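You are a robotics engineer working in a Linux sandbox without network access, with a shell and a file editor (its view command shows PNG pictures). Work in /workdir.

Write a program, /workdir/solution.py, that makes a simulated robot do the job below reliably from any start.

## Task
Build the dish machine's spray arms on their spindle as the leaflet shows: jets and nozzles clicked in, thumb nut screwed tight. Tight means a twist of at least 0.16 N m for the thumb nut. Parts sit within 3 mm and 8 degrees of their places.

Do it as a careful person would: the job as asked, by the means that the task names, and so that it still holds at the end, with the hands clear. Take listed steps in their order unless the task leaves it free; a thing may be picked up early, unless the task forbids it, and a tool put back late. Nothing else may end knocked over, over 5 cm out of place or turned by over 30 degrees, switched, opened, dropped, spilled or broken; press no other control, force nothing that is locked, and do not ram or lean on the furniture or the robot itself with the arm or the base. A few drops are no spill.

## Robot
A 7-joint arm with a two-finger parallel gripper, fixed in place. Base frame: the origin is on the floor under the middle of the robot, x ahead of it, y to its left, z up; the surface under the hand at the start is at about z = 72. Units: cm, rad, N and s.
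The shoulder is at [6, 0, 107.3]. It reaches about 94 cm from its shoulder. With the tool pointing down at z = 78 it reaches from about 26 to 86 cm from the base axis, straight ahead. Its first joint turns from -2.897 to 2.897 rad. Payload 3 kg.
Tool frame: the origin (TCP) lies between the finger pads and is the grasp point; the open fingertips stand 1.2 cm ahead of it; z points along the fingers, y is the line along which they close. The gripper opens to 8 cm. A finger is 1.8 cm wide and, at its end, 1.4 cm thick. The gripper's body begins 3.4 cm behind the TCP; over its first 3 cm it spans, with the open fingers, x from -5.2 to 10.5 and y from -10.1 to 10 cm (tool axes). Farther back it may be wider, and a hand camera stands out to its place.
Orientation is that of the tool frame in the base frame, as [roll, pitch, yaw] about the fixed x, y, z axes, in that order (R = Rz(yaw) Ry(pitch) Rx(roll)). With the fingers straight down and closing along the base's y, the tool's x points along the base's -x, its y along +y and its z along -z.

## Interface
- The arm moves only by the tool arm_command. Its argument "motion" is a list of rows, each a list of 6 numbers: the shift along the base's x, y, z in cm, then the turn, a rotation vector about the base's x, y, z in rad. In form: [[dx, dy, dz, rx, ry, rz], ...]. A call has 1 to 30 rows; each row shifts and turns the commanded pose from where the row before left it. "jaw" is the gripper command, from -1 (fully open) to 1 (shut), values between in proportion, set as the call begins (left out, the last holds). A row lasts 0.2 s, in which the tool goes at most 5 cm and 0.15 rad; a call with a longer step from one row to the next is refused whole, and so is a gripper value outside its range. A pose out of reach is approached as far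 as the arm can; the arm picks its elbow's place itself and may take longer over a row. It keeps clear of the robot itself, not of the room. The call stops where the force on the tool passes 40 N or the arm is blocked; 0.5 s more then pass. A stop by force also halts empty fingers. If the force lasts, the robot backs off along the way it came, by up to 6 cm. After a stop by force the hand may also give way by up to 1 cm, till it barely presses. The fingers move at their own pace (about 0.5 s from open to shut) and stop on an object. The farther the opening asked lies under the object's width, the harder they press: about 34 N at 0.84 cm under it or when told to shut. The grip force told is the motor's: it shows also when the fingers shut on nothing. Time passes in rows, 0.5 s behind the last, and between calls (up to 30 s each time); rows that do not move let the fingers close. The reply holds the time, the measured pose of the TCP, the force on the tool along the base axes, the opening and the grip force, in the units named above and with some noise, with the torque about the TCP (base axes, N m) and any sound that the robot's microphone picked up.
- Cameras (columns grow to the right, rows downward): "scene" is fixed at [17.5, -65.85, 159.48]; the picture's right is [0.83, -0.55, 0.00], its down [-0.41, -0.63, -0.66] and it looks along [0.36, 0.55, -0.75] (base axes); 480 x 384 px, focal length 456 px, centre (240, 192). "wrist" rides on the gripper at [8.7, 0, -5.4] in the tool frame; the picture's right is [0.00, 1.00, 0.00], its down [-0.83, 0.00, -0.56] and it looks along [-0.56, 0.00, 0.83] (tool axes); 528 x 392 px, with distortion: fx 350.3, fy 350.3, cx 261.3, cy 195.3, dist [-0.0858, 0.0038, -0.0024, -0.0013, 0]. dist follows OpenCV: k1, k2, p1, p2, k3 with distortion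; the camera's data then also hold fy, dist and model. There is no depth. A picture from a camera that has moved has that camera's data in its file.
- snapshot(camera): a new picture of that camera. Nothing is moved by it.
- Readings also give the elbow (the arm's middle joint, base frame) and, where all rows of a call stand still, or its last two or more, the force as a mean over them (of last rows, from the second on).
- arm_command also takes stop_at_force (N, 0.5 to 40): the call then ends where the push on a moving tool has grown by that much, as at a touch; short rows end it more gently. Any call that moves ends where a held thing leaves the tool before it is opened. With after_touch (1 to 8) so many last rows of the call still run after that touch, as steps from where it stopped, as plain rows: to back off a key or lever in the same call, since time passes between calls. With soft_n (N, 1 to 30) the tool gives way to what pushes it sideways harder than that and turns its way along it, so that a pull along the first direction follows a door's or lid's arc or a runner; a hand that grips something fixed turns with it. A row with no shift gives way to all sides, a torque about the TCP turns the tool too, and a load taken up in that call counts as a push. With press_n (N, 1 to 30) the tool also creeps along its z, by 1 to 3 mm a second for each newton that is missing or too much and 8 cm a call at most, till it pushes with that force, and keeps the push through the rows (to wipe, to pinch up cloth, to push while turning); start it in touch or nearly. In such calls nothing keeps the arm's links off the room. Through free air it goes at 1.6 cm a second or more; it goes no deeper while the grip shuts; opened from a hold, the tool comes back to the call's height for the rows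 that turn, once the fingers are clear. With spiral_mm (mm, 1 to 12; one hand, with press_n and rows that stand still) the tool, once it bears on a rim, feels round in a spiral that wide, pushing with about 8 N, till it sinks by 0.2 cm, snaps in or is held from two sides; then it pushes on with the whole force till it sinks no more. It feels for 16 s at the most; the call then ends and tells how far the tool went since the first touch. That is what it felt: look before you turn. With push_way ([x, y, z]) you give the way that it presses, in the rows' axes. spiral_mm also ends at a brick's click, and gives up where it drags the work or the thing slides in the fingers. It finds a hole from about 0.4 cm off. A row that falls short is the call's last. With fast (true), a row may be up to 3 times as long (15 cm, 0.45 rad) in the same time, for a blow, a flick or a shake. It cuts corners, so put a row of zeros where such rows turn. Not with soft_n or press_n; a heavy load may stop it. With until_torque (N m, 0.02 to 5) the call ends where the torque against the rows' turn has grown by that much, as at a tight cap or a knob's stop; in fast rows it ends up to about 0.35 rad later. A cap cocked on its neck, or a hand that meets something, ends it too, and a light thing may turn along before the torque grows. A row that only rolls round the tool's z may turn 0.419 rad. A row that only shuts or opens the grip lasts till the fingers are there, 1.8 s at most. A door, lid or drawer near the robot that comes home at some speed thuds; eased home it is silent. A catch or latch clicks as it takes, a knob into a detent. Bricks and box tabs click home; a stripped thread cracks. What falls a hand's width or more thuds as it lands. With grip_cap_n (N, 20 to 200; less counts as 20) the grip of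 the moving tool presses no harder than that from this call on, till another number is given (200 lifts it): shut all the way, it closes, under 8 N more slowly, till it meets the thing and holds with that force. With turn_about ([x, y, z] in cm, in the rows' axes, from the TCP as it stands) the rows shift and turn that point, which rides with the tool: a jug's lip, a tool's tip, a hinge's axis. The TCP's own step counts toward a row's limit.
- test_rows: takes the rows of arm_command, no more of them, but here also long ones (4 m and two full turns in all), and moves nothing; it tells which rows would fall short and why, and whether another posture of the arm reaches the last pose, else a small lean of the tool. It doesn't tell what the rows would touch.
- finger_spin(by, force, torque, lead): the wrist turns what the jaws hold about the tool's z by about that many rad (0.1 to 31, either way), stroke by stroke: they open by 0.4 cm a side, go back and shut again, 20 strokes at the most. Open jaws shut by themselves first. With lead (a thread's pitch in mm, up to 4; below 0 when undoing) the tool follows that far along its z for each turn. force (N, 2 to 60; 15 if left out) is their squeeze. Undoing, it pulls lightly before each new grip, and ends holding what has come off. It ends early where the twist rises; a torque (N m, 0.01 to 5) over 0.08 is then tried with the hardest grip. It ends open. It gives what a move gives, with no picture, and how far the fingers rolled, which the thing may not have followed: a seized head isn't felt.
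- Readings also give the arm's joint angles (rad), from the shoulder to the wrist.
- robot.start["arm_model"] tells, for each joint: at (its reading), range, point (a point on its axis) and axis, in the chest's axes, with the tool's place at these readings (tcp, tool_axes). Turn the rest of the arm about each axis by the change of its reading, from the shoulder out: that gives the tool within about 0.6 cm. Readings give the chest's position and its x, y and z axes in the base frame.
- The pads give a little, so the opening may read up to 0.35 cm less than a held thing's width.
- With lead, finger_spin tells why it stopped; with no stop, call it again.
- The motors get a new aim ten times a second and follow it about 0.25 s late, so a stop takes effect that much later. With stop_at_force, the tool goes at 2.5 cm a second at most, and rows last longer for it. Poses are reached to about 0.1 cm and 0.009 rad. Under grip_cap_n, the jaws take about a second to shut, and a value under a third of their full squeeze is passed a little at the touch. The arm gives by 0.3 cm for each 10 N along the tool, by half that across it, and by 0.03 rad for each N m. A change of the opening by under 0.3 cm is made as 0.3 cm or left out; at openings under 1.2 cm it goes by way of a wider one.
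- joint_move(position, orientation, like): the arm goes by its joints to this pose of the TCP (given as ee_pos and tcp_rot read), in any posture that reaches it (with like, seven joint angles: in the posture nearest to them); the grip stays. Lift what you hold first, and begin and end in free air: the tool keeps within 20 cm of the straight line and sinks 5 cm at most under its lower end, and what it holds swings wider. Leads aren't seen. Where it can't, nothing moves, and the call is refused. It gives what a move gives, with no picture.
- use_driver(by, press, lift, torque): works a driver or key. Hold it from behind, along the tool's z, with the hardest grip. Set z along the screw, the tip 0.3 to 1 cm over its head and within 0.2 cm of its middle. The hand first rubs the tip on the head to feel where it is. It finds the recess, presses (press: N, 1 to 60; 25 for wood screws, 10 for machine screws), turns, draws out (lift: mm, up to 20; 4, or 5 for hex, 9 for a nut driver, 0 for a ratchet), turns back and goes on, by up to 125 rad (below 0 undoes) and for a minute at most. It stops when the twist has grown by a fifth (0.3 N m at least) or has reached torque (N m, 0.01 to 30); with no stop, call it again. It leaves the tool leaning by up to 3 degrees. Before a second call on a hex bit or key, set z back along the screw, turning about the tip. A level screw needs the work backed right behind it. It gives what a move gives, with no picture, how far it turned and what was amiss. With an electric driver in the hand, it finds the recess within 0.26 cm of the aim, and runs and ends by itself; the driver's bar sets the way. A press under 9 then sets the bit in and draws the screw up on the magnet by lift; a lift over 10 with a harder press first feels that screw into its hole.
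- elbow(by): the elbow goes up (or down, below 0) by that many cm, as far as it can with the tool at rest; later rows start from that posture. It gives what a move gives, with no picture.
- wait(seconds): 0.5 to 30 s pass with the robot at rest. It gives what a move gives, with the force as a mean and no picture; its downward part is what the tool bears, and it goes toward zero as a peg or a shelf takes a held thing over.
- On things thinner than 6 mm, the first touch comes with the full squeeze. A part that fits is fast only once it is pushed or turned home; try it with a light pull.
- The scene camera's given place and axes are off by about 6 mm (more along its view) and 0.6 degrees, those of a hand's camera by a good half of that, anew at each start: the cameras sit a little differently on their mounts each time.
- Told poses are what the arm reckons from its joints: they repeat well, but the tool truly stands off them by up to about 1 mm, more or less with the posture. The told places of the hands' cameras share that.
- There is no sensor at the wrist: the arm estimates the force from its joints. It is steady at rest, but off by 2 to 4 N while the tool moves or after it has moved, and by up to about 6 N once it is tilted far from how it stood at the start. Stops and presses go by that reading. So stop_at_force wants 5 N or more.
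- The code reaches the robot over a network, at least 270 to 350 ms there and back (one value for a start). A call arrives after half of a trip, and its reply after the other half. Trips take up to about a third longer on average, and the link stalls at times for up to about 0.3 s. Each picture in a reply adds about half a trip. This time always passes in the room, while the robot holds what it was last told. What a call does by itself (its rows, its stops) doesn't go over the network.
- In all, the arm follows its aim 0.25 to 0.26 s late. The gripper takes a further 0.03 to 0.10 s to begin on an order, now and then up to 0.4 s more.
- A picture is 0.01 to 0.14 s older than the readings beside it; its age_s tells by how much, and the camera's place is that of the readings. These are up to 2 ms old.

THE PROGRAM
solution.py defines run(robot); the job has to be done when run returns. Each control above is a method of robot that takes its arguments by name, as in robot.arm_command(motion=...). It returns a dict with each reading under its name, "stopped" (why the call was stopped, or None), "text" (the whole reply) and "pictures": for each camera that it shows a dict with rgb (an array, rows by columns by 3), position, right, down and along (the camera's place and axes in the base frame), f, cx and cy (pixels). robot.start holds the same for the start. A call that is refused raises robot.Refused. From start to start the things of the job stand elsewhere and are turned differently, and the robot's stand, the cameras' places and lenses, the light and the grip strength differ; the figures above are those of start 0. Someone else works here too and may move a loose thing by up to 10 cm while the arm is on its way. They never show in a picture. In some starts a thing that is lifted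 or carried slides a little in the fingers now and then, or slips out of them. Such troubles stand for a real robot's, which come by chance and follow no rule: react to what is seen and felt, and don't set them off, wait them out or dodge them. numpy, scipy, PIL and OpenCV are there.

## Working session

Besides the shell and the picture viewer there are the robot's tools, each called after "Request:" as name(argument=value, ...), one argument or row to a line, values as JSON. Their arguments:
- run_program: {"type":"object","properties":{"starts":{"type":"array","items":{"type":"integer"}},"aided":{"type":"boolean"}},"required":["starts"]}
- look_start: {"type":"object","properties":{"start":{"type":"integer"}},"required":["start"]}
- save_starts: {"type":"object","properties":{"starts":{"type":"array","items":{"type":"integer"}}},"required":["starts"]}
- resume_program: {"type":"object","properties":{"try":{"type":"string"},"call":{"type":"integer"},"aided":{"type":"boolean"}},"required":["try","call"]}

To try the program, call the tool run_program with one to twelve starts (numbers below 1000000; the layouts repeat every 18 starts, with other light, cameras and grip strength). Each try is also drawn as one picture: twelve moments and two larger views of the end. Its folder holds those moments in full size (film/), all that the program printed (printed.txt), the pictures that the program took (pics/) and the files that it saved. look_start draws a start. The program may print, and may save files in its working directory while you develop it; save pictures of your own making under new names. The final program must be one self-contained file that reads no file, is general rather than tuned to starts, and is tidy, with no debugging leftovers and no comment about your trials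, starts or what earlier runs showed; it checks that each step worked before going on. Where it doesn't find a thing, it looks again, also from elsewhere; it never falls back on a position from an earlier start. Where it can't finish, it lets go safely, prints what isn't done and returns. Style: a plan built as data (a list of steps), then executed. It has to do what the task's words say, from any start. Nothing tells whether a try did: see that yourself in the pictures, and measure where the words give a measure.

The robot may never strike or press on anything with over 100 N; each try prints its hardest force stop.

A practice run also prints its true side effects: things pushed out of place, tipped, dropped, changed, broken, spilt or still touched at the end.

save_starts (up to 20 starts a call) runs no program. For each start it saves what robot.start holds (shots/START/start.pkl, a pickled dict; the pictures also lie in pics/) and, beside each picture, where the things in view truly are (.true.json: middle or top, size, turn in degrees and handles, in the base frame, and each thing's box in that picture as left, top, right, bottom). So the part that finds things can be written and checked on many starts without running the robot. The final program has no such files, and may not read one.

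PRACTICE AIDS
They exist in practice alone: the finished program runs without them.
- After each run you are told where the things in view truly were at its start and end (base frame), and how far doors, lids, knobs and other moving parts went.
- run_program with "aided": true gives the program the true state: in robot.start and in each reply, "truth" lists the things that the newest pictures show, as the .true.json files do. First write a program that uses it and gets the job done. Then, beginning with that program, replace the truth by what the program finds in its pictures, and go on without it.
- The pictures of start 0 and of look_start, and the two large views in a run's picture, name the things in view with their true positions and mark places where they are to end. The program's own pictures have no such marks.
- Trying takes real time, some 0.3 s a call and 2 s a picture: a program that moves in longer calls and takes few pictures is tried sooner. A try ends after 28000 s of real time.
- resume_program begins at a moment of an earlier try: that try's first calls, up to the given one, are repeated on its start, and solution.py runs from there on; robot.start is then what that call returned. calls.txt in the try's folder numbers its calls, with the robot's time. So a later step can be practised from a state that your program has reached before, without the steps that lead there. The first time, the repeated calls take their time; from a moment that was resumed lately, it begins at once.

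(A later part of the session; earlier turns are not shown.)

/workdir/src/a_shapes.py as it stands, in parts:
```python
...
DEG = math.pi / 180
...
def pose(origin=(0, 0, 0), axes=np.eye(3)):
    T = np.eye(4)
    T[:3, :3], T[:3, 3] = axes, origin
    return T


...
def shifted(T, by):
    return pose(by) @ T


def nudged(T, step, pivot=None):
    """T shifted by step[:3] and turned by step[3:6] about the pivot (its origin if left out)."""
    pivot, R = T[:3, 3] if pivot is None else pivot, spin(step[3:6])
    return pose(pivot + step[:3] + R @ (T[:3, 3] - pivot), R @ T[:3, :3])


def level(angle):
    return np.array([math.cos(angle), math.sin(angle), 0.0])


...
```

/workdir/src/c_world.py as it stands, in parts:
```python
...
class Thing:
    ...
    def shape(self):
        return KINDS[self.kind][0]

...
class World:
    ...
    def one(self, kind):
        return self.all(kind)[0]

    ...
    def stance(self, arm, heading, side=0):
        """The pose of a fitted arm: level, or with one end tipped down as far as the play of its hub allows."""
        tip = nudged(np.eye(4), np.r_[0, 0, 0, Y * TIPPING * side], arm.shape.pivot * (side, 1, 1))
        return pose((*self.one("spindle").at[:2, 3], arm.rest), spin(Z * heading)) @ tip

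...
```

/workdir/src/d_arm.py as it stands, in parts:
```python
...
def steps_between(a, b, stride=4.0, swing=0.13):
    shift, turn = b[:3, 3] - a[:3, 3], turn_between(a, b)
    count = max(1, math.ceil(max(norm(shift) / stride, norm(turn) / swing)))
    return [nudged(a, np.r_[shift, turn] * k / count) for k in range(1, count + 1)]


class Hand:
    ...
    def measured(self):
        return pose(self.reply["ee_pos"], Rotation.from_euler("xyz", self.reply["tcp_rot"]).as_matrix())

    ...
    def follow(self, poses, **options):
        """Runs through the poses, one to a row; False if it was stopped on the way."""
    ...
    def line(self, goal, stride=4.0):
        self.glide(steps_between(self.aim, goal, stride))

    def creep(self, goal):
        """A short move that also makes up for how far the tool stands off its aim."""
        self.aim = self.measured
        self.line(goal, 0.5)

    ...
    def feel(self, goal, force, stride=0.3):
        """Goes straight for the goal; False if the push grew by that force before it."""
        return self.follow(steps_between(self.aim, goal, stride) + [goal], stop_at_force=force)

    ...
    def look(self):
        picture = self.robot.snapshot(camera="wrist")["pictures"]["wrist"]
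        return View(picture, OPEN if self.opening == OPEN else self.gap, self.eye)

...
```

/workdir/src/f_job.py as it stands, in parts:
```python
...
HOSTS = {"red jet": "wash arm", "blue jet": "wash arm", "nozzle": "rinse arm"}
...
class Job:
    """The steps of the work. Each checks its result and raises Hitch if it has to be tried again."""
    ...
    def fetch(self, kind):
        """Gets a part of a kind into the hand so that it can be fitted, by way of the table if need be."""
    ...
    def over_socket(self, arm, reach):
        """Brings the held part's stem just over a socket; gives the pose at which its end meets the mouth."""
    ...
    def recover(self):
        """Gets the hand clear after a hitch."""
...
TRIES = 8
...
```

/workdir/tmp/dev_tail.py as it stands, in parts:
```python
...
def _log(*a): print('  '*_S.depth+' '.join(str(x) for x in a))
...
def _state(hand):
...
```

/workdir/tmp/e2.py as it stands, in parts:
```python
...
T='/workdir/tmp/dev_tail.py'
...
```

```bash
cd /workdir && cat tmp/hk6.py; cat tmp/dev_tail.py; cat tmp/ins.sh; cat tmp/build.py
```

```text
PLAN=PLAN[:15]; TRIES=3
_p=Hand.press
def _pp(self,by,force):
    who=_sys._getframe(1).f_code.co_name
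    r=_p(self,by,9 if who=='set_in' else force); self.look(); _log('TRUTH',who,'press',force,_state(self),'SNAP' if 'snap' in self.heard else ''); return r
Hand.press=_pp
def ph(self,part,reach):
    hand, world, arm = self.hand, self.world, part.host
    def see(tag):
        v=[hand.look()]; world.follow_arms(v); ok=world.follow_stem(part,reach,v)
        d=(hand.measured[:3,3]-apply(part.at,Z*part.shape.high[2]))
        _log('TRUTH',tag,'|',_lean(part,reach),'|',_state(hand),'rel',d@arm.at[:3,:3]*(np.sign(reach),np.sign(reach),1),'SNAP' if 'snap' in hand.heard else '')
        if not ok: raise SystemError
    tool = self.planner.pressing(part, reach); self.move(shifted(tool, Z * 3))
    for gap in (0,0,1.05,1.05,0):
        hand.open(gap); see(f'=== gap {gap}')
        tool = pose(apply(part.at,Z*part.shape.high[2]) + (1.15-.18*(gap>0)) * Z, tool[:3, :3])
        for up in (0.6, 0.35): hand.creep(shifted(tool, Z * up))
        hand.line(shifted(tool, -0.35 * Z), 0.08); see('touch')
        for k in range(2):
            upright = world.stance(arm, arm.heading, np.sign(reach)) @ pose((reach, 0, arm.shape.seat + 0.4))
            hand.line(shifted(hand.aim, apply(upright - part.at, Z * part.shape.high[2]) * (1, 1, 0)), 0.08); see('drag')
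            _p(hand,1.2,6); see('6N')
        if gap==0 and self.__dict__.setdefault('cnt',0)%3==2:
            hand.press(2,26); see('press')
            if 'snap' not in hand.heard: hand.press(2,30); see('press')
        self.cnt+=gap==0
        hand.aim=hand.measured; hand.line(shifted(hand.aim,Z*2),.3)
Job.press_home=ph


# ===== dev tail =====
import re, sys as _sys, pickle as _pk, time as _time, traceback as _tb
np.set_printoptions(suppress=True, linewidth=220, precision=2)
_NAME={'arm bearing':'bearing','arm spacer':'spacer','thrust washer':'washer','rinse nozzle':'nozzle','thumb nut':'nut','nozzle rack':'rack','jet rack':'rack','spray arm leaflet':'leaflet'}
class _S: gap=8; depth=0; n=0; truth=None; job=None; out=None
def _log(*a): print('  '*_S.depth+' '.join(str(x) for x in a))
def _tr(thing,at=None):
    c=[t for t in (_S.truth or []) if _NAME.get(t['name'],t['name'])==thing.kind]
    m=thing.middle if at is None else apply(at,thing.shape.middle)
    s=f'{thing.kind}@{m} tilt={tilt_of(thing.at if at is None else at)/DEG:.0f} s={thing.score:.2f}'
    if thing.shape.sockets: s+=f' yaw={bearing((thing.at if at is None else at)[:3,0])/DEG:.1f}'
    if not c: return s
    t=min(c,key=lambda t:norm(m-t['centre']))
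    return s+f" | err={m-t['centre']} ttilt={t['tilt']} tyaw={t['yaw']}"
class _Proxy:
    def __init__(s,r): s._r=r; s.start=r.start; s.Refused=r.Refused
    def __getattr__(s,name):
        def f(**k):
            _S.n+=1
            r=getattr(s._r,name)(**k)
            extra=[l[:230] for l in r['text'].split('\n') if not l.startswith(('time','ee_pos','tcp_rot','contact','moment','finger_gap','grasp_f','joint','elbow:','chest','mean force','truth'))]
            if name=='snapshot':
                _S.truth=r.get('truth')
                if SAVE: _pk.dump(dict(pic=r['pictures']['wrist'],gap=_S.gap,truth=_S.truth),open(f'v{_S.n:03d}.pkl','wb'))
                _log(f'#{_S.n} snapshot')
            else:
                _S.gap=r['finger_gap']
                kk={a:(len(b) if a=='motion' else np.round(b,2)) for a,b in k.items()}
                _log(f"#{_S.n} {name[:6]} {kk} t={r['time']} p={r['ee_pos']} F={r['contact_force']} gap={r['finger_gap']}",(f"M={r['moment']}" if name=='finger_spin' else ''),(r['stopped'] or '')[:200].split(': the force on the tool changed')[0],[e for e in extra if not e.startswith('stopped')] or '')
            return r
        return f
def _wrap(cls,name,after=None):
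    f=getattr(cls,name)
    def g(self,*a,**k):
        t=_time.process_time()
        if cls is Job and name not in ('plan_grip','look_at_hold','sits','look_at_stem'): _log('>',name,*[_tr(x) if isinstance(x,Thing) else x for x in a if not isinstance(x,(np.ndarray,list))])
        if cls is Job: _S.depth+=1
        try:
            r=f(self,*a,**k)
            if after: _log('=',name,after(self,r,*a),f'({_time.process_time()-t:.1f}s)')
            return r
        except Hitch as h:
            if cls is Job: _log('!! HITCH',name,h)
            raise
        finally:
            if cls is Job: _S.depth-=1
    setattr(cls,name,g); g.__name__=name
def _hold(h): return f'o={h[:3,3]} pitch={hand_pitch(h)/DEG:.1f} y={h[1,2]:.2f}'
def _tool(T): return 'None' if T is None else f'{T[:3,3]} head={bearing(np.cross(T[:3,1],Z))/DEG:.0f} pitch={math.atan2(-T[2,0],-T[2,2])/DEG:.0f}'
def _last(s,r,*a): return '; '.join(_tr(t) for t in s.world.fitted() if t.kind==(a[0] if a else 'nut'))
_wrap(Job,'survey',lambda s,r:'\n'.join(_tr(t) for t in s.world.things))
_wrap(Job,'measure_spindle',lambda s,r:f'{s.axis} heading {s.heading/DEG:.1f} leaflet {bearing(s.world.one("leaflet").at[:3,1])/DEG:.1f}')
for _n in ('make_room','take','lay','study','turn','cross_arms','recover','uncover','set_arms'): _wrap(Job,_n)
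_wrap(Job,'sits',lambda s,r,p,v:f'{r} '+_tr(p))
_wrap(Job,'set_in',lambda s,r,*a:f'depth={s.depth:.2f}'); _wrap(Job,'press_home')
def _lean(p,reach):
    l=inv(p.host.at)@p.at; return f"in={p.host.shape.seat-apply(l,p.shape.low*Z)[2]:.2f} lean r{l[0,2]*np.sign(reach)/DEG:.0f} t{l[1,2]*np.sign(reach)/DEG:.0f} s={p.score:.2f}"
_wrap(World,'follow_stem',lambda s,r,p,reach,v:f'{r} '+_lean(p,reach))
def _state(hand):
    if not _S.truth: return ''
    p=hand.measured[:3,3]
    c=[x for x in _S.truth if x['name'] in('rinse nozzle','red jet','blue jet')]
    if not c: return ''
    n=min(c,key=lambda x:norm(p-x['centre'])); noz=n['name']=='rinse nozzle'
    a=[x for x in _S.truth if x['name']==('rinse arm' if noz else 'wash arm')]
    if not a: return ''
    a=a[0]; y=a['yaw']*DEG; v=np.array(n['centre'])-a['centre']; r=v@level(y)
    deep=(83.67 if noz else 79.6)-n['centre'][2]-a['tilt']*DEG*(abs(r)-1.4)
    return f"t{n['tilt']} a{a['tilt']} y{a['yaw']:.0f} r{abs(r):.2f} tan{np.sign(r)*v@level(y+math.pi/2):.2f} in{deep:.2f}"
def _spy(name):
    f=getattr(Hand,name)
    def g(self,*a,**k):
        r=f(self,*a,**k); who=_sys._getframe(1).f_code.co_name
        if who in('set_in','press_home') and _S.truth:
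            self.look(); _log('TRUTH',who,name,a[1],_state(self),'SNAP' if 'snap' in self.heard else '')
        return r
    setattr(Hand,name,g)
_spy('feel'); _spy('press')
_wrap(Job,'over_socket',lambda s,r,*a:_tool(r)+f' ERR {(s.hand.measured-r)[:3,3]} rel={wrap(bearing(r[:3,2])-bearing(s.axis-r[:3,3]))/DEG:.0f}')
_wrap(Job,'over_tip',lambda s,r,*a:_tool(r)+f' ERR {(s.hand.measured-r)[:3,3]}')
for _n in ('thread','plug','screw'): _wrap(Job,_n)
_wrap(Job,'_read',lambda s,r,*a:s.world.missing())
_wrap(Job,'look_at_hold',lambda s,r:_hold(s.held.hold)+' '+_tr(s.held.part,r[1].at))
_wrap(World,'recognise',lambda s,r,t,v:f'{r} '+_tr(t))
_wrap(World,'follow_arms',lambda s,r,*a:'; '.join(re.sub(r'@.*?tilt=\d+','',_tr(t),1) for t in s.arms()))
_wrap(Job,'plan_grip',lambda s,r,*a:r and f'{_tool(r.tool)} {_hold(r.hold)} c={r.cost:.1f} w={r.width} op={r.opening:.1f}')
_wrap(Planner,'spot',lambda s,r,*a:_tool(r))
_wrap(Planner,'working_arms',lambda s,r:[round(bearing(t.at[:3,0])/DEG) for t in r])
DEV_HOOK
PLAN=[(n,getattr(Job,f.__name__),*a) for n,f,*a in PLAN]
def _checkpoint(i,f):
    def g(job,*a):
        _S.job=job
        st={k:v for k,v in job.__dict__.items() if k not in('hand','planner')}
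        class P(_pk.Pickler):
            def reducer_override(s,o):
                if type(o).__name__ in('Thing','World','Grip','Eye'): return (dict,(),None,None,iter([('__cls',type(o).__name__)]+list(o.__dict__.items())))
                return NotImplemented
        P(open(f'ck{_S.n:03d}.pkl','wb')).dump((i,st,job.hand.eye,job.hand.aim,job.hand.opening))
        _log(f'===== step {i} {PLAN[i][0]} after call {_S.n} cpu={_time.process_time():.0f}')
        return f(job,*a)
    return g
PLAN=[(n,_checkpoint(i,f),*a) for i,(n,f,*a) in enumerate(PLAN)]
def _revive(o,memo):
    if id(o) in memo: return memo[id(o)]
    if isinstance(o,dict) and '__cls' in o:
        x=memo[id(o)]=object.__new__(globals()[o['__cls']]); x.__dict__.update({k:_revive(v,memo) for k,v in o.items() if k!='__cls'}); return x
    if isinstance(o,dict): return {k:_revive(v,memo) for k,v in o.items()}
    if isinstance(o,list): return [_revive(v,memo) for v in o]
    if isinstance(o,tuple): return tuple(_revive(v,memo) for v in o)
    return o
_run=run
def run(robot):
    global PLAN
    out=_sys.stdout; _sys.stdout=open('log.txt','w',buffering=1); _S.depth=0; _S.n=0
    try:
        if RESUME:
            import base64
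            i,st,eye,aim,op=_revive(_pk.loads(base64.b64decode(RESUME)),{})
            def init(self,robot):
                self.standing=None; self.__dict__.update(st); self.hand=Hand(robot); self.hand.eye=eye; self.hand.aim=aim; self.hand.opening=op; self.planner=Planner(self.hand,self.world)
            Job.__init__=init; _S.n=RESUME_N
            full=PLAN; PLAN=[(n,(lambda *a:None) if k<i else f,*a) for k,(n,f,*a) in enumerate(full)]
        _run(_Proxy(robot))
    except Exception:
        print('CRASH',_tb.format_exc())
    _sys.stdout.close(); _sys.stdout=out
    L=open('log.txt').read().split('\n')
    print('\n'.join([l[:110] for l in L if any(l.startswith(p[0]+':') for p in PLAN)][:8]+[l[:200] for l in L[-(8 if any(l.startswith('CRASH') for l in L) else 2):]]))
#!/bin/bash
# insertion digest
grep -h "TRUTH\|= over_socket\|follow_stem\|= set_in\|> set_in\|HITCH \(set_in\|press_home\)\|= look_at_hold.*NOPE" /workdir/runs/$1*/log.txt | sed -e 's/^ *//' -e 's/> set_in \([a-z ]*\) \(wash\|rinse\) arm.* \([-0-9.]*\)$/>> \1 \3/' -e 's/= over_socket .* pitch=\(\S*\) ERR \(.*\) rel/ over p\1 \2 rel/' -e 's/TRUTH //' -e 's/([0-9.]*s)//' -e 's/  */ /g' | cut -c1-110
"""usage: build.py [final] | [dev] [save] [resume RUN NNN] [call N] [hook file]"""
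import sys,glob,base64,re
a=sys.argv[1:]
s=''.join(open(f).read() for f in sorted(glob.glob('/workdir/src/[a-z]_*.py')))
if 'final' not in a:
    r=None;n=0
    if 'resume' in a:
        d=glob.glob('/workdir/runs/'+a[a.index('resume')+1]+'*')[0]; n=int(a[a.index('resume')+2]); r=f'{d}/ck{n:03d}.pkl'
        if 'call' in a: n=int(a[a.index('call')+1])
        else: n=max(int(l.split()[0]) for l in open(d+'/calls.txt') if l.split()[0].isdigit() and int(l.split()[0])<=n and 'snapshot' not in l)
        print('try',d.split('/')[-1],'call',n)
    s+=f"\nSAVE={'save' in a}\nRESUME={base64.b64encode(open(r,'rb').read()) if r else None!r}\nRESUME_N={n}\n"
    s+=open('/workdir/tmp/dev_tail.py').read().replace('DEV_HOOK',open(a[a.index('hook')+1]).read() if 'hook' in a else '')
compile(s,'solution.py','exec')
open('/workdir/solution.py','w').write(s); print(len(s.split('\n')),'lines')
```

```bash
cd /workdir && ls runs/022_start26 | head -5; grep -v "^ *#" runs/022_start26/log.txt | grep -iv "follow_arms\|look_at_hold\|=====" | cut -c1-170 | head -70
```

```text
calls.txt
ck1024.pkl
ck1255.pkl
ck1273.pkl
ck272.pkl
> plug nozzle -5.5
  > take nozzle@[43.29 28.1  72.71] tilt=90 s=0.65
      = plan_grip [42.64 27.73 73.39] head=30 pitch=5 o=[-1.05 -0.    0.77] pitch=-85.0 y=0.00 c=1.6 w=1.46 op=3.0 (0.1s)
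    = recognise True nozzle@[43.21 28.14 72.69] tilt=90 s=0.82 | err=[ 0.11  0.04 -0.11] ttilt=90 tyaw=120.0 (0.4s)
      = plan_grip [42.57 27.76 73.43] head=30 pitch=5 o=[-1.05  0.    0.82] pitch=-85.4 y=0.00 c=1.8 w=1.46 op=3.0 (0.1s)
    = recognise True nozzle@[43.1  28.08 72.89] tilt=89 s=0.82 | err=[-0.   -0.02  0.09] ttilt=90 tyaw=120.0 (0.6s)
      = plan_grip [42.46 27.71 73.57] head=30 pitch=5 o=[-1.05 -0.    0.78] pitch=-84.4 y=0.00 c=1.6 w=1.46 op=3.0 (0.1s)
  > over_socket rinse arm@[66.58 -0.93 82.06] tilt=0 s=0.08 yaw=-134.1 | err=[ 0.08  0.07 -0.04] ttilt=0 tyaw=-134.0 11
    = over_socket [58.45 -9.54 84.44] head=-126 pitch=-88 ERR [ 0.03 -0.01  0.23] rel=7 (0.8s)
  TEST 11 (0, 0) steps D=0.44 z83.7 t3 a0 y-134 r11.0 | z83.5 t2 a1 y-134 r11.0 | z83.3 t2 a2 y-134 r11.0 | z83.2 t2 a3 y-134 r11.0 | z83.0 t2 a4 y-134 r11.0 | z82.9 t2 a
  > over_socket rinse arm@[66.53 -1.01 82.08] tilt=0 s=0.62 yaw=-133.8 | err=[ 0.03 -0.01 -0.12] ttilt=4 tyaw=-134.0 11
    = over_socket [58.12 -9.57 84.2 ] head=-134 pitch=-96 ERR [-0.01 -0.01  0.18] rel=0 (0.8s)
  TEST 11 (0, 0.15) steps D=0.28 z84.0 t6 a0 y-134 r11.2 | z83.6 t7 a0 y-134 r11.1 | z83.5 t7 a1 y-134 r11.1 | z83.4 t7 a2 y-134 r11.1 | z83.2 t7 a3 y-134 r11.1 | z83.0 t
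  > over_socket rinse arm@[66.49 -1.01 82.07] tilt=0 s=0.65 yaw=-134.4 | err=[-0.01 -0.01 -0.13] ttilt=5 tyaw=-133.0 11
    = over_socket [58.21 -9.64 84.21] head=-134 pitch=-95 ERR [ 0.04 -0.01  0.16] rel=0 (0.9s)
  TEST 11 (0, -0.15) steps D=0.54 z83.9 t6 a0 y-134 r11.1 | z83.7 t6 a0 y-134 r11.2 | z83.6 t6 a0 y-134 r11.2 | z83.4 t6 a1 y-134 r11.2 | z83.3 t8 a0 y-143 r11.1 | z83.2 
  > over_socket rinse arm@[66.5  -1.02 82.08] tilt=0 s=0.67 yaw=-133.9 | err=[-0.   -0.02 -0.12] ttilt=4 tyaw=-142.0 11
    = over_socket [57.07 -8.38 84.2 ] head=-142 pitch=-94 ERR [-0.01  0.03  0.21] rel=0 (1.4s)
  TEST 11 (0.15, 0) steps D=0.51 z84.0 t7 a0 y-142 r11.3 | z83.6 t7 a0 y-142 r11.4 | z83.5 t7 a1 y-142 r11.4 | z83.3 t7 a2 y-142 r11.4 | z83.2 t7 a2 y-142 r11.4 | z83.0 t
  > over_socket rinse arm@[66.48 -1.02 82.07] tilt=0 s=0.68 yaw=-142.0 | err=[-0.02 -0.02 -0.13] ttilt=5 tyaw=-142.0 11
    = over_socket [57.1  -8.37 84.28] head=-142 pitch=-87 ERR [-0.01  0.01  0.26] rel=0 (0.7s)
  TEST 11 (-0.15, 0) steps D=0.36 z83.9 t6 a0 y-142 r11.0 | z83.7 t3 a0 y-142 r10.9 | z83.6 t2 a1 y-142 r11.0 | z83.5 t2 a1 y-142 r11.0 | z83.3 t2 a2 y-142 r11.0 | z83.2 
  > over_socket rinse arm@[66.49 -1.   82.07] tilt=0 s=0.66 yaw=-141.9 | err=[-0.01  0.   -0.13] ttilt=4 tyaw=-142.0 11
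    = over_socket [57.03 -8.34 84.25] head=-142 pitch=-87 ERR [ 0.01 -0.03  0.2 ] rel=0 (1.0s)
  TEST 11 (0, 0) slow D=0.00 z84.0 t2 a0 y-142 r11.3 | z82.9 t7 a4 y-140 r11.1
  > over_socket rinse arm@[66.51 -0.99 82.08] tilt=0 s=0.67 yaw=-142.3 | err=[ 0.01  0.01 -0.12] ttilt=4 tyaw=-140.0 11
    = over_socket [57.28 -8.71 84.24] head=-140 pitch=-85 ERR [ 0.03 -0.02  0.29] rel=0 (1.0s)
  TEST 11 (0, 0.15) slow D=0.59 z84.0 t6 a0 y-140 r11.2 | z82.4 t8 a4 y-132 r11.1
  > over_socket rinse arm@[66.48 -1.02 82.11] tilt=0 s=0.66 yaw=-140.1 | err=[-0.02 -0.02 -0.09] ttilt=4 tyaw=-132.0 11
    = over_socket [58.44 -9.81 84.28] head=-132 pitch=-83 ERR [-0.   -0.    0.24] rel=0 (1.3s)
  TEST 11 (0, -0.15) slow D=0.00 z83.9 t6 a0 y-132 r11.1 | z83.0 t6 a4 y-140 r11.0
  > over_socket rinse arm@[66.51 -0.97 82.07] tilt=0 s=0.67 yaw=-132.4 | err=[ 0.01  0.03 -0.13] ttilt=4 tyaw=-140.0 11
    = over_socket [57.34 -8.74 84.25] head=-140 pitch=-83 ERR [0.04 0.03 0.2 ] rel=0 (1.3s)
  TEST 11 (0.15, 0) slow D=0.29 z83.9 t6 a0 y-140 r11.4 | z82.7 t12 a4 y-140 r11.3
  > over_socket rinse arm@[66.5  -1.03 82.1 ] tilt=0 s=0.65 yaw=-139.9 | err=[ 0.   -0.03 -0.1 ] ttilt=4 tyaw=-140.0 11
    !! HITCH over_socket the nozzle has slid in the fingers
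  !! HITCH plug the nozzle has slid in the fingers
second nozzle in the rinse arm: the nozzle has slid in the fingers
> recover
> plug nozzle -5.5
  > lay
    = spot [ 47.   -31.    73.59] head=0 pitch=26 (0.1s)
  > take nozzle@[ 47.95 -30.94  72.71] tilt=90 s=0.63 | err=[ 0.25 -0.04 -4.09] ttilt=93 tyaw=113.0
      = plan_grip [ 47.21 -30.94  73.39] head=-1 pitch=5 o=[-1.05  0.    0.77] pitch=-85.0 y=-0.00 c=1.6 w=1.46 op=3.0 (0.1s)
    = recognise True nozzle@[ 47.83 -31.3   72.71] tilt=89 s=0.81 | err=[ 0.13 -0.   -0.09] ttilt=90 tyaw=-90.0 (0.4s)
      = plan_grip [ 47.08 -31.3   73.45] head=-0 pitch=5 o=[-1.05 -0.    0.84] pitch=-83.7 y=-0.00 c=1.6 w=1.46 op=3.0 (0.1s)
    = recognise True nozzle@[ 47.72 -31.3   72.89] tilt=90 s=0.80 | err=[0.02 0.   0.09] ttilt=90 tyaw=-90.0 (0.6s)
      = plan_grip [ 46.98 -31.3   73.51] head=-0 pitch=5 o=[-1.05 -0.    0.71] pitch=-85.0 y=-0.00 c=1.6 w=1.46 op=3.0 (0.1s)
  > over_socket rinse arm@[66.5  -0.98 82.07] tilt=0 s=0.08 yaw=-126.1 | err=[-0.    0.02 -0.03] ttilt=0 tyaw=-126.0 11
    = over_socket [ 59.51 -10.49  84.35] head=-126 pitch=-89 ERR [ 0.03 -0.05  0.22] rel=0 (0.8s)
  TEST 11 (0, 0) steps D=0.21 z83.7 t3 a0 y-127 r11.1 | z83.4 t3 a2 y-127 r11.0 | z83.3 t3 a2 y-126 r11.1 | z83.2 t3 a3 y-126 r11.1 | z83.0 t3 a4 y-127 r11.1 | z82.9 t3 a
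  > over_socket rinse arm@[66.45 -0.98 82.07] tilt=0 s=0.64 yaw=-126.1 | err=[-0.05  0.02 -0.13] ttilt=4 tyaw=-126.0 11
    = over_socket [ 59.46 -10.46  84.31] head=-127 pitch=-89 ERR [0.06 0.02 0.28] rel=0 (0.7s)
  TEST 11 (0, 0.15) steps D=0.25 z83.6 t3 a0 y-126 r11.0 | z83.5 t3 a1 y-126 r11.1 | z83.3 t3 a2 y-126 r11.1 | z83.2 t3 a3 y-126 r11.1 | z83.1 t3 a4 y-126 r11.1 | z82.9 t
  > over_socket rinse arm@[66.52 -1.   82.07] tilt=0 s=0.65 yaw=-126.7 | err=[ 0.02  0.   -0.13] ttilt=4 tyaw=-125.0 11
    = over_socket [ 59.49 -10.53  84.26] head=-126 pitch=-90 ERR [0.   0.02 0.31] rel=0 (0.7s)
  TEST 11 (0, -0.15) steps D=0.66 z83.7 t5 a1 y-143 r10.7 | z83.5 t5 a0 y-143 r10.6 | z83.3 t5 a0 y-143 r10.6 | z83.2 t5 a0 y-143 r10.6 | z83.1 t5 a0 y-143 r10.6 | z82.9 
  > over_socket rinse arm@[66.49 -1.01 82.07] tilt=0 s=0.64 yaw=-126.3 | err=[-0.01 -0.01 -0.13] ttilt=4 tyaw=-143.0 11
    = over_socket [57.04 -8.08 84.27] head=-143 pitch=-90 ERR [ 0.01 -0.04  0.27] rel=0 (1.1s)
  TEST 11 (0.15, 0) steps D=0.70 z83.7 t4 a0 y-143 r11.2 | z83.5 t9 a0 y-154 r10.9 | z83.4 t9 a0 y-154 r10.9 | z83.2 t9 a0 y-154 r10.9 | z83.1 t9 a0 y-154 r10.9 | z82.9 t
  > over_socket rinse arm@[66.5  -1.01 82.09] tilt=0 s=0.67 yaw=-143.2 | err=[-0.   -0.01 -0.11] ttilt=4 tyaw=-154.0 11
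    = over_socket [55.96 -6.22 84.3 ] head=-147 pitch=-84 ERR [0.05 0.05 0.31] rel=7 (1.2s)
  TEST 11 (-0.15, 0) steps D=0.33 z83.7 t2 a0 y-154 r11.0 | z83.5 t2 a1 y-154 r11.0 | z83.4 t3 a2 y-154 r10.9 | z83.2 t3 a3 y-154 r10.9 | z83.1 t3 a4 y-154 r10.9 | z83.0 
  > over_socket rinse arm@[66.56 -1.02 82.09] tilt=0 s=0.73 yaw=-154.3 | err=[ 0.06 -0.02 -0.11] ttilt=5 tyaw=-154.0 11
    = over_socket [55.78 -6.15 84.08] head=-154 pitch=-97 ERR [-0.02 -0.01  0.28] rel=0 (0.8s)
  TEST 11 (0, 0) slow D=-0.19 z83.7 t4 a0 y-154 r11.1 | z82.9 t4 a4 y-155 r11.1
  > over_socket rinse arm@[66.5  -0.99 82.06] tilt=0 s=0.72 yaw=-154.3 | err=[ 0.    0.01 -0.14] ttilt=4 tyaw=-155.0 11
    = over_socket [55.8  -6.13 84.09] head=-154 pitch=-96 ERR [-0.04 -0.07  0.27] rel=0 (0.9s)
  TEST 11 (0, 0.15) slow D=-0.10 z83.8 t5 a0 y-155 r11.1 | z82.9 t5 a4 y-153 r11.0
  > over_socket rinse arm@[66.53 -1.01 82.09] tilt=0 s=0.71 yaw=-154.5 | err=[ 0.03 -0.01 -0.11] ttilt=4 tyaw=-153.0 11
```

```bash
cd /workdir && cat src/c_world.py | sed -n 1,316p | grep -n "def \|^class \|^[A-Z_, ]* = " ; sed -n '/def stance/,/def lose/p' src/c_world.py
```

```text
5:HALF_TURN = pose(axes=spin(Z * math.pi))
6:TIPPING = 4 * DEG
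10:class Thing:
20:    def shape(self):
24:    def colour(self):
28:    def middle(self):
32:    def small(self):
36:    def heading(self):
40:class Canvas:
43:    CELL = 0.25
45:    def __init__(self, views, height):
56:    def layer(self, name, hide=()):
64:    def peaks(self, image, least, apart):
71:    def stencil_match(self, image, shape, reach, headings):
89:def nearest_views(views, point, count=4):
96:def guesses(shape):
102:def underside(shape, T):
106:def at_rest(shape, T, floor=TABLE):
110:    T = nudged(T, np.r_[0, 0, 0, hinge * (tilt - tilt_of(T))], apply(T, shape.middle))
114:class World:
117:    SURE = 0.45
119:    def __init__(self):
124:    def all(self, kind):
127:    def one(self, kind):
130:    def loose(self, kind):
133:    def fitted(self):
136:    def lose(self, thing, near):
140:    def arms(self):
143:    def riders(self, arm):
146:    def stance(self, arm, heading, side=0):
151:    def place(self, thing, at):
158:    def supposing(self, moves):
169:    def missing(self):
172:    def ground(self, xy):
180:    def read(self, views, small=True):
191:    def _find_large(self, views, kind):
211:    def _find_small(self, canvas, kind):
227:    def map_table(self, views):
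236:    def on_table(self, point, margin):
239:    def recognise(self, thing, views):
252:    def follow_arms(self, views, held=()):
260:            def refined(headings):
265:            def filled(at):
278:    def follow_stem(self, part, reach, views):
295:    def identify(self, views, kind, seed, known=None):
306:            T = pose(seed - axes @ shape.middle, axes)
310:        def best(poses, turn, passes, count):
    def stance(self, arm, heading, side=0):
        """The pose of a fitted arm: level, or with one end tipped down as far as the play of its hub allows."""
        tip = nudged(np.eye(4), np.r_[0, 0, 0, Y * TIPPING * side], arm.shape.pivot * (side, 1, 1))
        return pose((*self.one("spindle").at[:2, 3], arm.rest), spin(Z * heading)) @ tip

    def place(self, thing, at):
        """Notes a thing's new pose, and that of the parts fitted to it."""
        change = at @ inv(thing.at)
        for rider in self.riders(thing) + [thing]:
            rider.at = change @ rider.at

    @contextlib.contextmanager
    def supposing(self, moves):
        """For a while, takes things to be at other poses."""
        before = [(thing, thing.at) for thing in self.things]
        try:
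            for thing, at in moves:
                self.place(thing, at)
            yield
        finally:
            for thing, at in before:
                thing.at = at

    def missing(self):
        return [kind for kind, (_, _, count) in KINDS.items() if len(self.all(kind)) < count]

    def ground(self, xy):
        """The height of what a part at these places rests on."""
        height = np.full(xy.shape[:-1], TABLE)
        for rack in self.all("rack"):
            local = (xy - rack.at[:2, 3]) @ rack.at[:2, :2]
            height[(abs(local) < RACK.high[:2]).all(-1)] += RACK.high[2]
        return height

    def read(self, views, small=True):
        """Adds what is still missing and shows in these pictures."""
        for kind in self.missing():
            if KINDS[kind][0].reach > 3:
                self._find_large(views, kind)
        kinds = [kind for kind in self.missing() if KINDS[kind][0].reach < 3]
        if small and kinds:
            canvas = Canvas(views, lambda xy: self.ground(xy) + 1.0)
            for kind in kinds:
                self._find_small(canvas, kind)

    def _find_large(self, views, kind):
        shape, colour, count = KINDS[kind]
        flat, top, headings = shape, shape.seat or shape.high[2], np.arange(0, 180, 4) * DEG
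        if kind == "spindle":
            top, headings = 0.5, [0]
        elif kind == "leaflet":
            if not self.all("spindle"):
                return
            flat, top = LEAFLET_FOOT, 0.5
            headings = bearing(self.one("spindle").middle) + np.arange(-60, 61, 3) * DEG
        canvas = Canvas(views, TABLE + top)
        while len(self.all(kind)) < count:
            image, _ = canvas.layer(colour, [thing for thing in self.things if not thing.small])
            score, at = canvas.stencil_match(image, flat, math.ceil(flat.high[:2].max()) + 4, headings)
            at = fit(views, shape, at, [1, 1, 0.05, 0.002, 0.002, 0.1], ROUGH[:2] + FINE, colour)
            thing = Thing(kind, at, edge_score(views, shape, at))
            if score < 0.45 or thing.score < 0.4:
                return
            self.things.append(thing)

    def _find_small(self, canvas, kind):
        shape, colour, count = KINDS[kind]
        tall = self.all("leaflet") + self.fitted()
        arms = self.all("wash arm") + self.all("rinse arm")
        image, _ = canvas.layer(colour, self.things if kind == "nut" else tall + arms * (kind == "spacer"))
        blur = 0.45 * shape.high[0] / canvas.CELL
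        seeds = list(canvas.peaks(cv2.GaussianBlur(image, (0, 0), blur), 0.2, shape.high[0])[:24])
        if kind == "nut":
            holes, _ = canvas.layer("hole", tall + arms + [thing for thing in self.things if thing.small])
            seeds += list(canvas.peaks(cv2.GaussianBlur(holes, (0, 0), 1.2), 0.12, 1.5)[:24])
        found = [self.identify(canvas.views, kind, seed) for seed in seeds if self.on_table(seed, 1.0)]
        for thing in sorted(filter(None, found), key=lambda thing: -thing.score):
            apart = all(norm(other.middle - thing.middle) > 1.3 for other in self.things)
            if apart and thing.score > (0.3 if kind == "nut" else self.SURE) and len(self.all(kind)) < count:
                self.things.append(thing)

    def map_table(self, views):
        canvas = Canvas(views, TABLE)
        image, _ = canvas.layer("table")
        bare = cv2.erode((image > 0.5).astype("u1"), np.ones((5, 5)))
        _, labels, stats, _ = cv2.connectedComponentsWithStats(bare)
        main = labels == 1 + stats[1:, cv2.CC_STAT_AREA].argmax()
        self.bare = np.vstack([self.bare, canvas.points[::4, ::4, :2][main[::4, ::4]]])
        self.rim = cv2.convexHull(self.bare.astype("f4"))

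    def on_table(self, point, margin):
        return cv2.pointPolygonTest(self.rim, (float(point[0]), float(point[1])), True) > margin

    def recognise(self, thing, views):
        """Sets a loose thing's pose by new pictures; False if they don't show it where it was."""
        views = [view.without(self.fitted()) for view in views]
        if thing.small:
            found = self.identify(views, thing.kind, thing.middle, thing.at)
        else:
            at = fit(views, thing.shape, thing.at, [1, 1, 0.1, 0.01, 0.01, 0.1], ROUGH[1:] + FINE, thing.colour)
            found = Thing(thing.kind, at, edge_score(views, thing.shape, at))
        if found is None or found.score < self.SURE or norm(found.middle - thing.middle) > 2.5:
            return False
        thing.at, thing.score = found.at, found.score
        return True

    def follow_arms(self, views, held=()):
        """Finds how the fitted arms, which spin freely and can tip a little, stand now."""
        centre = self.one("spindle").at[:3, 3]
        views = [view.without(held) for view in views if view.frames(view.project(centre[None] + 7 * Z), -150)[0]]
        for arm in sorted(self.arms() if views else [], key=lambda thing: -thing.rest):
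            above = [thing for thing in self.fitted() if thing.at[2, 3] > arm.at[2, 3] + 0.1]
            clear = [view.without(above) for view in views]

            def refined(headings):
                fits = [fit(clear, arm.shape, self.stance(arm, heading, side), [0.1, 0.1, 0.08, 0.006, 0.006, 0.1],
                            [(0.5, False)] + FINE) for heading in headings for side in (0, 1, -1)]
                return [(edge_score(clear, arm.shape, at) - 0.5 * tilt_of(at), at) for at in fits]

            def filled(at):
                return sum(paint_score(views, rider.shape, at @ inv(arm.at) @ rider.at, rider.colour)
                           for rider in self.riders(arm))
            arm.score, at = max(refined([arm.heading]), key=FIRST)
            if arm.score < 0.5:
                headings = sorted(arm.heading + np.arange(-90, 90, 2) * DEG,
                                  key=lambda heading: -edge_score(views, arm.shape, self.stance(arm, heading)))
                arm.score, at = max([(arm.score + 0.08, at)] + refined(headings[:4]), key=FIRST)
            if norm(turn_between(arm.at, at)) > 20 * DEG and filled(at @ HALF_TURN) > filled(at) + 0.4:
                at = at @ HALF_TURN
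            if arm.score > 0.35:
                self.place(arm, at)

    def follow_stem(self, part, reach, views):
        """Finds how a part stands in a socket: how deep, and leaning which way. False if it isn't there."""
        arm, end = part.host, part.shape.low * Z
        views = [view.without([rider for rider in self.riders(arm) if rider is not part]) for view in views]
        leans = [0 * X] + [level(k * math.pi / 3) * 9 * DEG for k in range(6)]
        stances = [(0.35, lean) for lean in leans] + [(depth, 0 * X) for depth in (0.65, -end[2])]
        found = []
        for depth, lean in stances:
            start = arm.at @ pose((reach, 0, arm.shape.seat - depth), spin(lean)) @ pose(-end)
            at = fit(views, part.shape, start, [0.03, 0.03, 0.1, 0.06, 0.06, 1e-3], ROUGH[2:] + FINE, part.colour,
                     pivot=end)
            found.append((agreement(views, part.shape, at, part.colour), at))
        part.score, at = max(found, key=FIRST)
        if part.score > self.SURE:
            part.at = at
        return part.score > self.SURE

    def identify(self, views, kind, seed, known=None):
        """The best pose of a small part near the seed, out of all the ways it may lie."""
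        shape, colour, _ = KINDS[kind]
        views = nearest_views(views, seed)
        if not views:
            return None
        paint = None if kind == "nut" else colour
        rough = [(reach, bool(paint)) for reach, _ in ROUGH]
        floor = self.ground(seed[None, :2])[0]
        starts = [] if known is None else [known]
        for axes in guesses(shape):
            T = pose(seed - axes @ shape.middle, axes)
            starts.append(shifted(T, Z * (floor - underside(shape, T))))
        lift = 0.8 if len(views) > 1 else 0.1

        def best(poses, turn, passes, count):
            poses = [fit(views, shape, T, [1, 1, lift, turn, turn, 0.4], passes, paint) for T in poses]
            scored = [Thing(kind, T, agreement(views, shape, T, colour)) for T in poses
                      if underside(shape, T) > TABLE - 0.6]
            return sorted(scored, key=lambda thing: -thing.score)[:count]
        likely = best(starts, 0.05, rough + FINE[:1], 4)
        return next(iter(best([thing.at for thing in likely], 0.2, FINE, 1)), None)
```

```bash
cd /workdir && cat > tmp/hk7.py <<'EOF'
PLAN=PLAN[:13]; TRIES=1
def test(self,kind,reach):
    hand, world = self.hand, self.world
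    arm = world.one(HOSTS[kind])
    def st():
        hand.look(); return _state(hand)
    for rep in range(2):
      for tan in (0,0.1,-0.1):
        for mode in ('land','tilt','direct'):
          try:
            part=self.fetch(kind).part; self.misses=0
            tool=self.over_socket(arm,reach)
            out=level(arm.heading)*np.sign(reach); side=np.cross(Z,out)
            socket=pose((reach,0,arm.shape.seat))
            pushed=world.stance(arm,arm.heading,np.sign(reach))
            shift=((pushed-arm.at)@socket)[:3,3]
            along=pushed[:3,0]*np.sign(reach)
            goal=shifted(tool,shift*(0,0,1)+out*(shift@out)+tan*side)
            tip=(goal@self.held.hold@pose(part.shape.low*Z))[:3,3]
            back=0 if mode=='direct' else 0.95
            lean=(lambda T:nudged(T,np.r_[0,0,0,side*6*DEG],(T@self.held.hold@pose(part.shape.low*Z))[:3,3])) if mode=='tilt' else (lambda T:T)
            start=lean(shifted(goal,-back*along))
            hand.line(shifted(start,Z*(0.3-shift[2])),0.5); hand.creep(shifted(start,Z*(0.2-shift[2]))); hand.aim=hand.measured
            s0=st()
            hand.feel(shifted(start,-1.0*Z),6,0.1)
            land=(hand.measured-start)[2,3]; e=(hand.measured-start)[:3,3]
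            s1=st()
            zs=[]
            base=shifted(lean(goal),Z*(land-0.15))
            hand.follow([shifted(base,-back*along)]*2)
            zs.append(hand.measured[2,3]-base[2,3]-0.15+back*along[2])
            way=[-0.2,-0.1,0,0.1,0,-0.1,0.1,0] if back else [-0.1,0.1,-0.1,0.1,0]
            for k in way:
                hand.follow(steps_between(hand.aim,shifted(base,k*along),0.1))
                zs.append(hand.measured[2,3]-base[2,3]-0.15-k*along[2])
            s2=st()
            if mode=='tilt':
                hand.follow(steps_between(hand.aim,shifted(goal,Z*(land-0.2)),0.1,0.02))
            hand.feel(shifted(hand.aim,-1.0*Z),8,0.1)
            D=land-(hand.measured-goal)[2,3]
            _log('TEST',mode,tan,f'land={land:.2f} e={e@out:.2f},{e@side:.2f} D={D:.2f} z',' '.join(f'{100*z:.0f}' for z in zs),'\nTEST     ',s0,'|',s1,'|',s2,'|',st(),'SNAP' if 'snap' in hand.heard else '')
            if 'snap' in hand.heard: return
            hand.aim=hand.measured
            hand.line(shifted(hand.aim,Z*(tool[2,3]+1-hand.aim[2,3])),0.2)
          except Hitch as h:
            _log('TEST hitch',h); self.recover()
Job.plug=test; test.__name__='plug'
EOF
python tmp/build.py save resume 017_start26 273 hook tmp/hk7.py
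```

```text
try 017_start26 call 272
2309 lines
```

Request:
resume_program(
  try="017_start26",
  call=272,
  aided=true,
)

```text
start 26: the program ran to its end; ended at 1284 s after 438 calls; force stops 0; side effects: wa nozzle0 is still touched; picture: runs/028_start26/film.png
truly, at the start (base frame, cm): arm bearing middle [49.8, 19.1, 72.5], turned 116.0 degrees; wash arm middle [62.7, 5.8, 73.2], turned -170.0 degrees; arm spacer middle [71.7, 15.9, 73.1], turned -65.0 degrees; rinse arm middle [44.5, -27.8, 73.0], turned 64.0 degrees; thrust washer middle [65.3, -31.0, 74.8], turned -90.0 degrees; red jet middle [51.4, 36.7, 73.0], turned 42.0 degrees; blue jet middle [64.4, 38.8, 73.0], turned 125.0 degrees; blue jet middle [76.4, 20.6, 73.0], turned 175.0 degrees; red jet middle [54.1, -2.5, 73.0], turned 149.0 degrees; rinse nozzle middle [54.8, -7.7, 72.7], turned -125.0 degrees; rinse nozzle middle [70.7, -14.3, 72.7], turned 0.0 degrees; rinse nozzle middle [78.0, -21.4, 72.7], turned -86.0 degrees; rinse nozzle middle [72.7, -33.6, 72.7], turned 71.0 degrees; thumb nut middle [68.4, -39.9, 72.8], turned -30.0 degrees
truly, at the end (base frame, cm): arm bearing middle [66.5, -1.0, 76.0], turned 67.0 degrees; wash arm middle [66.4, -1.0, 77.7], turned 134.0 degrees; arm spacer middle [66.5, -1.0, 80.0], turned -65.0 degrees; rinse arm middle [66.5, -1.0, 82.1], turned -110.0 degrees; thrust washer middle [65.3, -31.0, 74.8], turned -90.0 degrees; red jet middle [75.1, -10.0, 78.6], turned -127.0 degrees; blue jet middle [61.9, 3.7, 78.6], turned -136.0 degrees; blue jet middle [71.0, -5.7, 78.6], turned -129.0 degrees; rinse nozzle middle [70.2, 9.5, 84.5], turned 103.0 degrees; rinse nozzle middle [49.2, -41.1, 72.8], turned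 -120.0 degrees; rinse nozzle middle [38.5, -50.2, 72.8], turned -150.0 degrees; rinse nozzle middle [64.6, -6.2, 82.8], turned 156.0 degrees; thumb nut middle [68.4, -39.9, 72.8], turned -30.0 degrees; jet rack middle [62.5, 25.0, 73.2], turned -90.0 degrees; spray arm leaflet middle [91.4, -9.9, 85.3], turned -87.0 degrees; nozzle rack middle [62.5, -27.0, 73.3], turned -90.0 degrees
The spray arms are built.
```

```bash
cd /workdir && grep -h "TEST" runs/028_start26/log.txt | sed 's/^ *//; s/TEST //' | cut -c1-200
```

```text
land 0 land=0.16 e=-0.00,-0.01 D=0.09 z -5 -8 -7 -6 -8 -8 -8 -10 -10 
     t3 a0 y-131 r10.09 tan-0.63 in-0.03 | t3 a4 y-131 r10.03 tan-0.56 in0.07 | t4 a5 y-131 r11.01 tan-0.63 in0.03 | t5 a5 y-132 r11.09 tan-0.51 in0.02 
tilt 0 land=-0.04 e=-0.05,-0.05 D=0.65 z -0 -17 -16 -17 -16 -16 -19 -16 -15 
     t9 a0 y-124 r9.96 tan-1.36 in-0.03 | t9 a4 y-124 r10.02 tan-1.44 in0.27 | t10 a0 y-122 r10.99 tan-1.74 in1.07 | t4 a4 y-122 r10.82 tan-1.85 in0.91 
direct 0 land=0.06 e=0.05,-0.02 D=0.21 z -9 -10 -10 -10 -11 -10 
     t2 a0 y-122 r10.96 tan0.01 in-0.03 | t2 a4 y-122 r11.01 tan-0.08 in0.20 | t2 a4 y-122 r11.05 tan0.06 in0.30 | t2 a4 y-122 r11.01 tan-0.08 in0.40 
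land 0.1 land=0.16 e=0.03,-0.09 D=0.25 z -3 -5 -20 -17 -16 -16 -20 -16 -16 
     t5 a0 y-121 r10.14 tan0.02 in-0.03 | t5 a4 y-121 r10.10 tan-0.11 in0.06 | t8 a4 y-120 r10.94 tan-0.15 in0.10 | t8 a4 y-120 r10.85 tan-0.20 in0.21 
hitch the nozzle has slid in the fingers
direct 0.1 land=0.15 e=0.02,-0.08 D=0.13 z -5 -8 -6 -5 -5 -6 
     t3 a0 y-123 r10.96 tan0.56 in-0.03 | t3 a4 y-123 r10.96 tan0.56 in0.00 | t3 a4 y-123 r10.99 tan0.70 in0.10 | t5 a4 y-123 r11.05 tan0.62 in0.10 
land -0.1 land=0.10 e=0.00,-0.06 D=0.22 z -4 -5 -6 -9 -13 -10 -13 -15 -13 
     t4 a0 y-123 r10.18 tan-0.07 in-0.13 | t4 a4 y-123 r10.01 tan-0.18 in0.07 | t4 a4 y-123 r10.98 tan-0.02 in0.20 | t4 a4 y-123 r10.95 tan-0.16 in0.20 
tilt -0.1 land=0.13 e=-0.01,-0.07 D=0.13 z -7 -9 -8 -10 -11 -14 -14 -13 -14 
     t8 a0 y-118 r10.22 tan-0.91 in-0.03 | t8 a4 y-119 r10.20 tan-0.86 in0.06 | t8 a5 y-117 r11.14 tan-1.17 in0.02 | t3 a5 y-117 r11.06 tan-1.21 in0.03 
direct -0.1 land=0.06 e=0.02,-0.06 D=0.05 z -5 -6 -6 -8 -6 -7 
     t3 a0 y-119 r11.00 tan0.38 in-0.03 | t3 a4 y-120 r11.04 tan0.48 in0.10 | t3 a5 y-119 r11.00 tan0.38 in-0.07 | t4 a5 y-119 r11.04 tan0.29 in-0.07 
land 0 land=0.10 e=-0.03,-0.03 D=0.31 z -5 -9 -10 -9 -20 -19 -22 -22 -22 
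     t4 a0 y-119 r10.02 tan0.07 in-0.03 | t4 a4 y-119 r9.98 tan-0.07 in0.07 | t4 a5 y-119 r10.97 tan0.02 in0.04 | t4 a5 y-119 r11.01 tan-0.07 in0.13 
hitch the nozzle has slid in the fingers
direct 0 land=-0.13 e=0.01,0.01 D=0.17 z -5 -5 -3 -6 -4 -5 
     t3 a0 y-118 r11.09 tan0.01 in-0.03 | t3 a5 y-118 r11.05 tan-0.13 in0.13 | t3 a5 y-118 r11.05 tan-0.13 in0.13 | t3 a4 y-119 r11.05 tan0.07 in0.40 
land 0.1 land=0.06 e=0.02,-0.04 D=0.33 z -4 -8 -20 -20 -21 -17 -17 -20 -17 
     t3 a0 y-118 r10.15 tan0.08 in-0.03 | t3 a4 y-118 r10.11 tan-0.06 in0.06 | t7 a5 y-117 r10.91 tan-0.05 in0.04 | t7 a5 y-117 r10.87 tan-0.19 in0.14 
tilt 0.1 land=0.00 e=-0.05,-0.02 D=0.31 z -5 -18 -16 -17 -15 -16 -15 -18 -18 
     t7 a0 y-117 r10.29 tan0.08 in-0.03 | t7 a4 y-117 r10.20 tan0.03 in0.06 | t5 a5 y-116 r11.09 tan-0.15 in0.02 | t5 a5 y-117 r10.91 tan-0.05 in0.14 
direct 0.1 land=-0.11 e=-0.06,-0.06 D=0.07 z -7 -8 -8 -8 -8 -7 
     t2 a0 y-117 r11.13 tan0.17 in-0.13 | t4 a4 y-111 r11.00 tan-1.03 in0.10 | t4 a5 y-110 r11.17 tan-1.15 in0.02 | t4 a5 y-110 r11.17 tan-1.15 in0.02 
land -0.1 land=-0.14 e=0.04,-0.02 D=0.24 z -3 -7 -20 -16 -18 -18 -18 -17 -15 
     t5 a0 y-110 r10.18 tan0.09 in-0.23 | t5 a4 y-110 r10.12 tan-0.04 in0.06 | t3 a4 y-109 r11.04 tan-0.11 in0.20 | t3 a5 y-110 r11.04 tan0.08 in0.13 
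tilt -0.1 land=-0.12 e=-0.06,-0.06 D=0.34 z -6 -20 -16 -17 -17 -17 -19 -18 -18 
     t10 a0 y-109 r10.31 tan-0.15 in-0.23 | t10 a5 y-110 r10.22 tan-0.01 in-0.10 | t7 a5 y-109 r11.13 tan-0.08 in0.02 | t3 a5 y-109 r10.94 tan-0.15 in0.14 
direct -0.1 land=-0.25 e=-0.00,-0.02 D=0.13 z -3 -6 -6 -7 -5 -7 
     t5 a0 y-109 r11.17 tan-0.17 in-0.23 | t5 a4 y-110 r11.04 tan0.08 in0.20 | t6 a5 y-110 r11.07 tan-0.01 in0.13 | t6 a5 y-110 r11.07 tan-0.01 in0.13 
```

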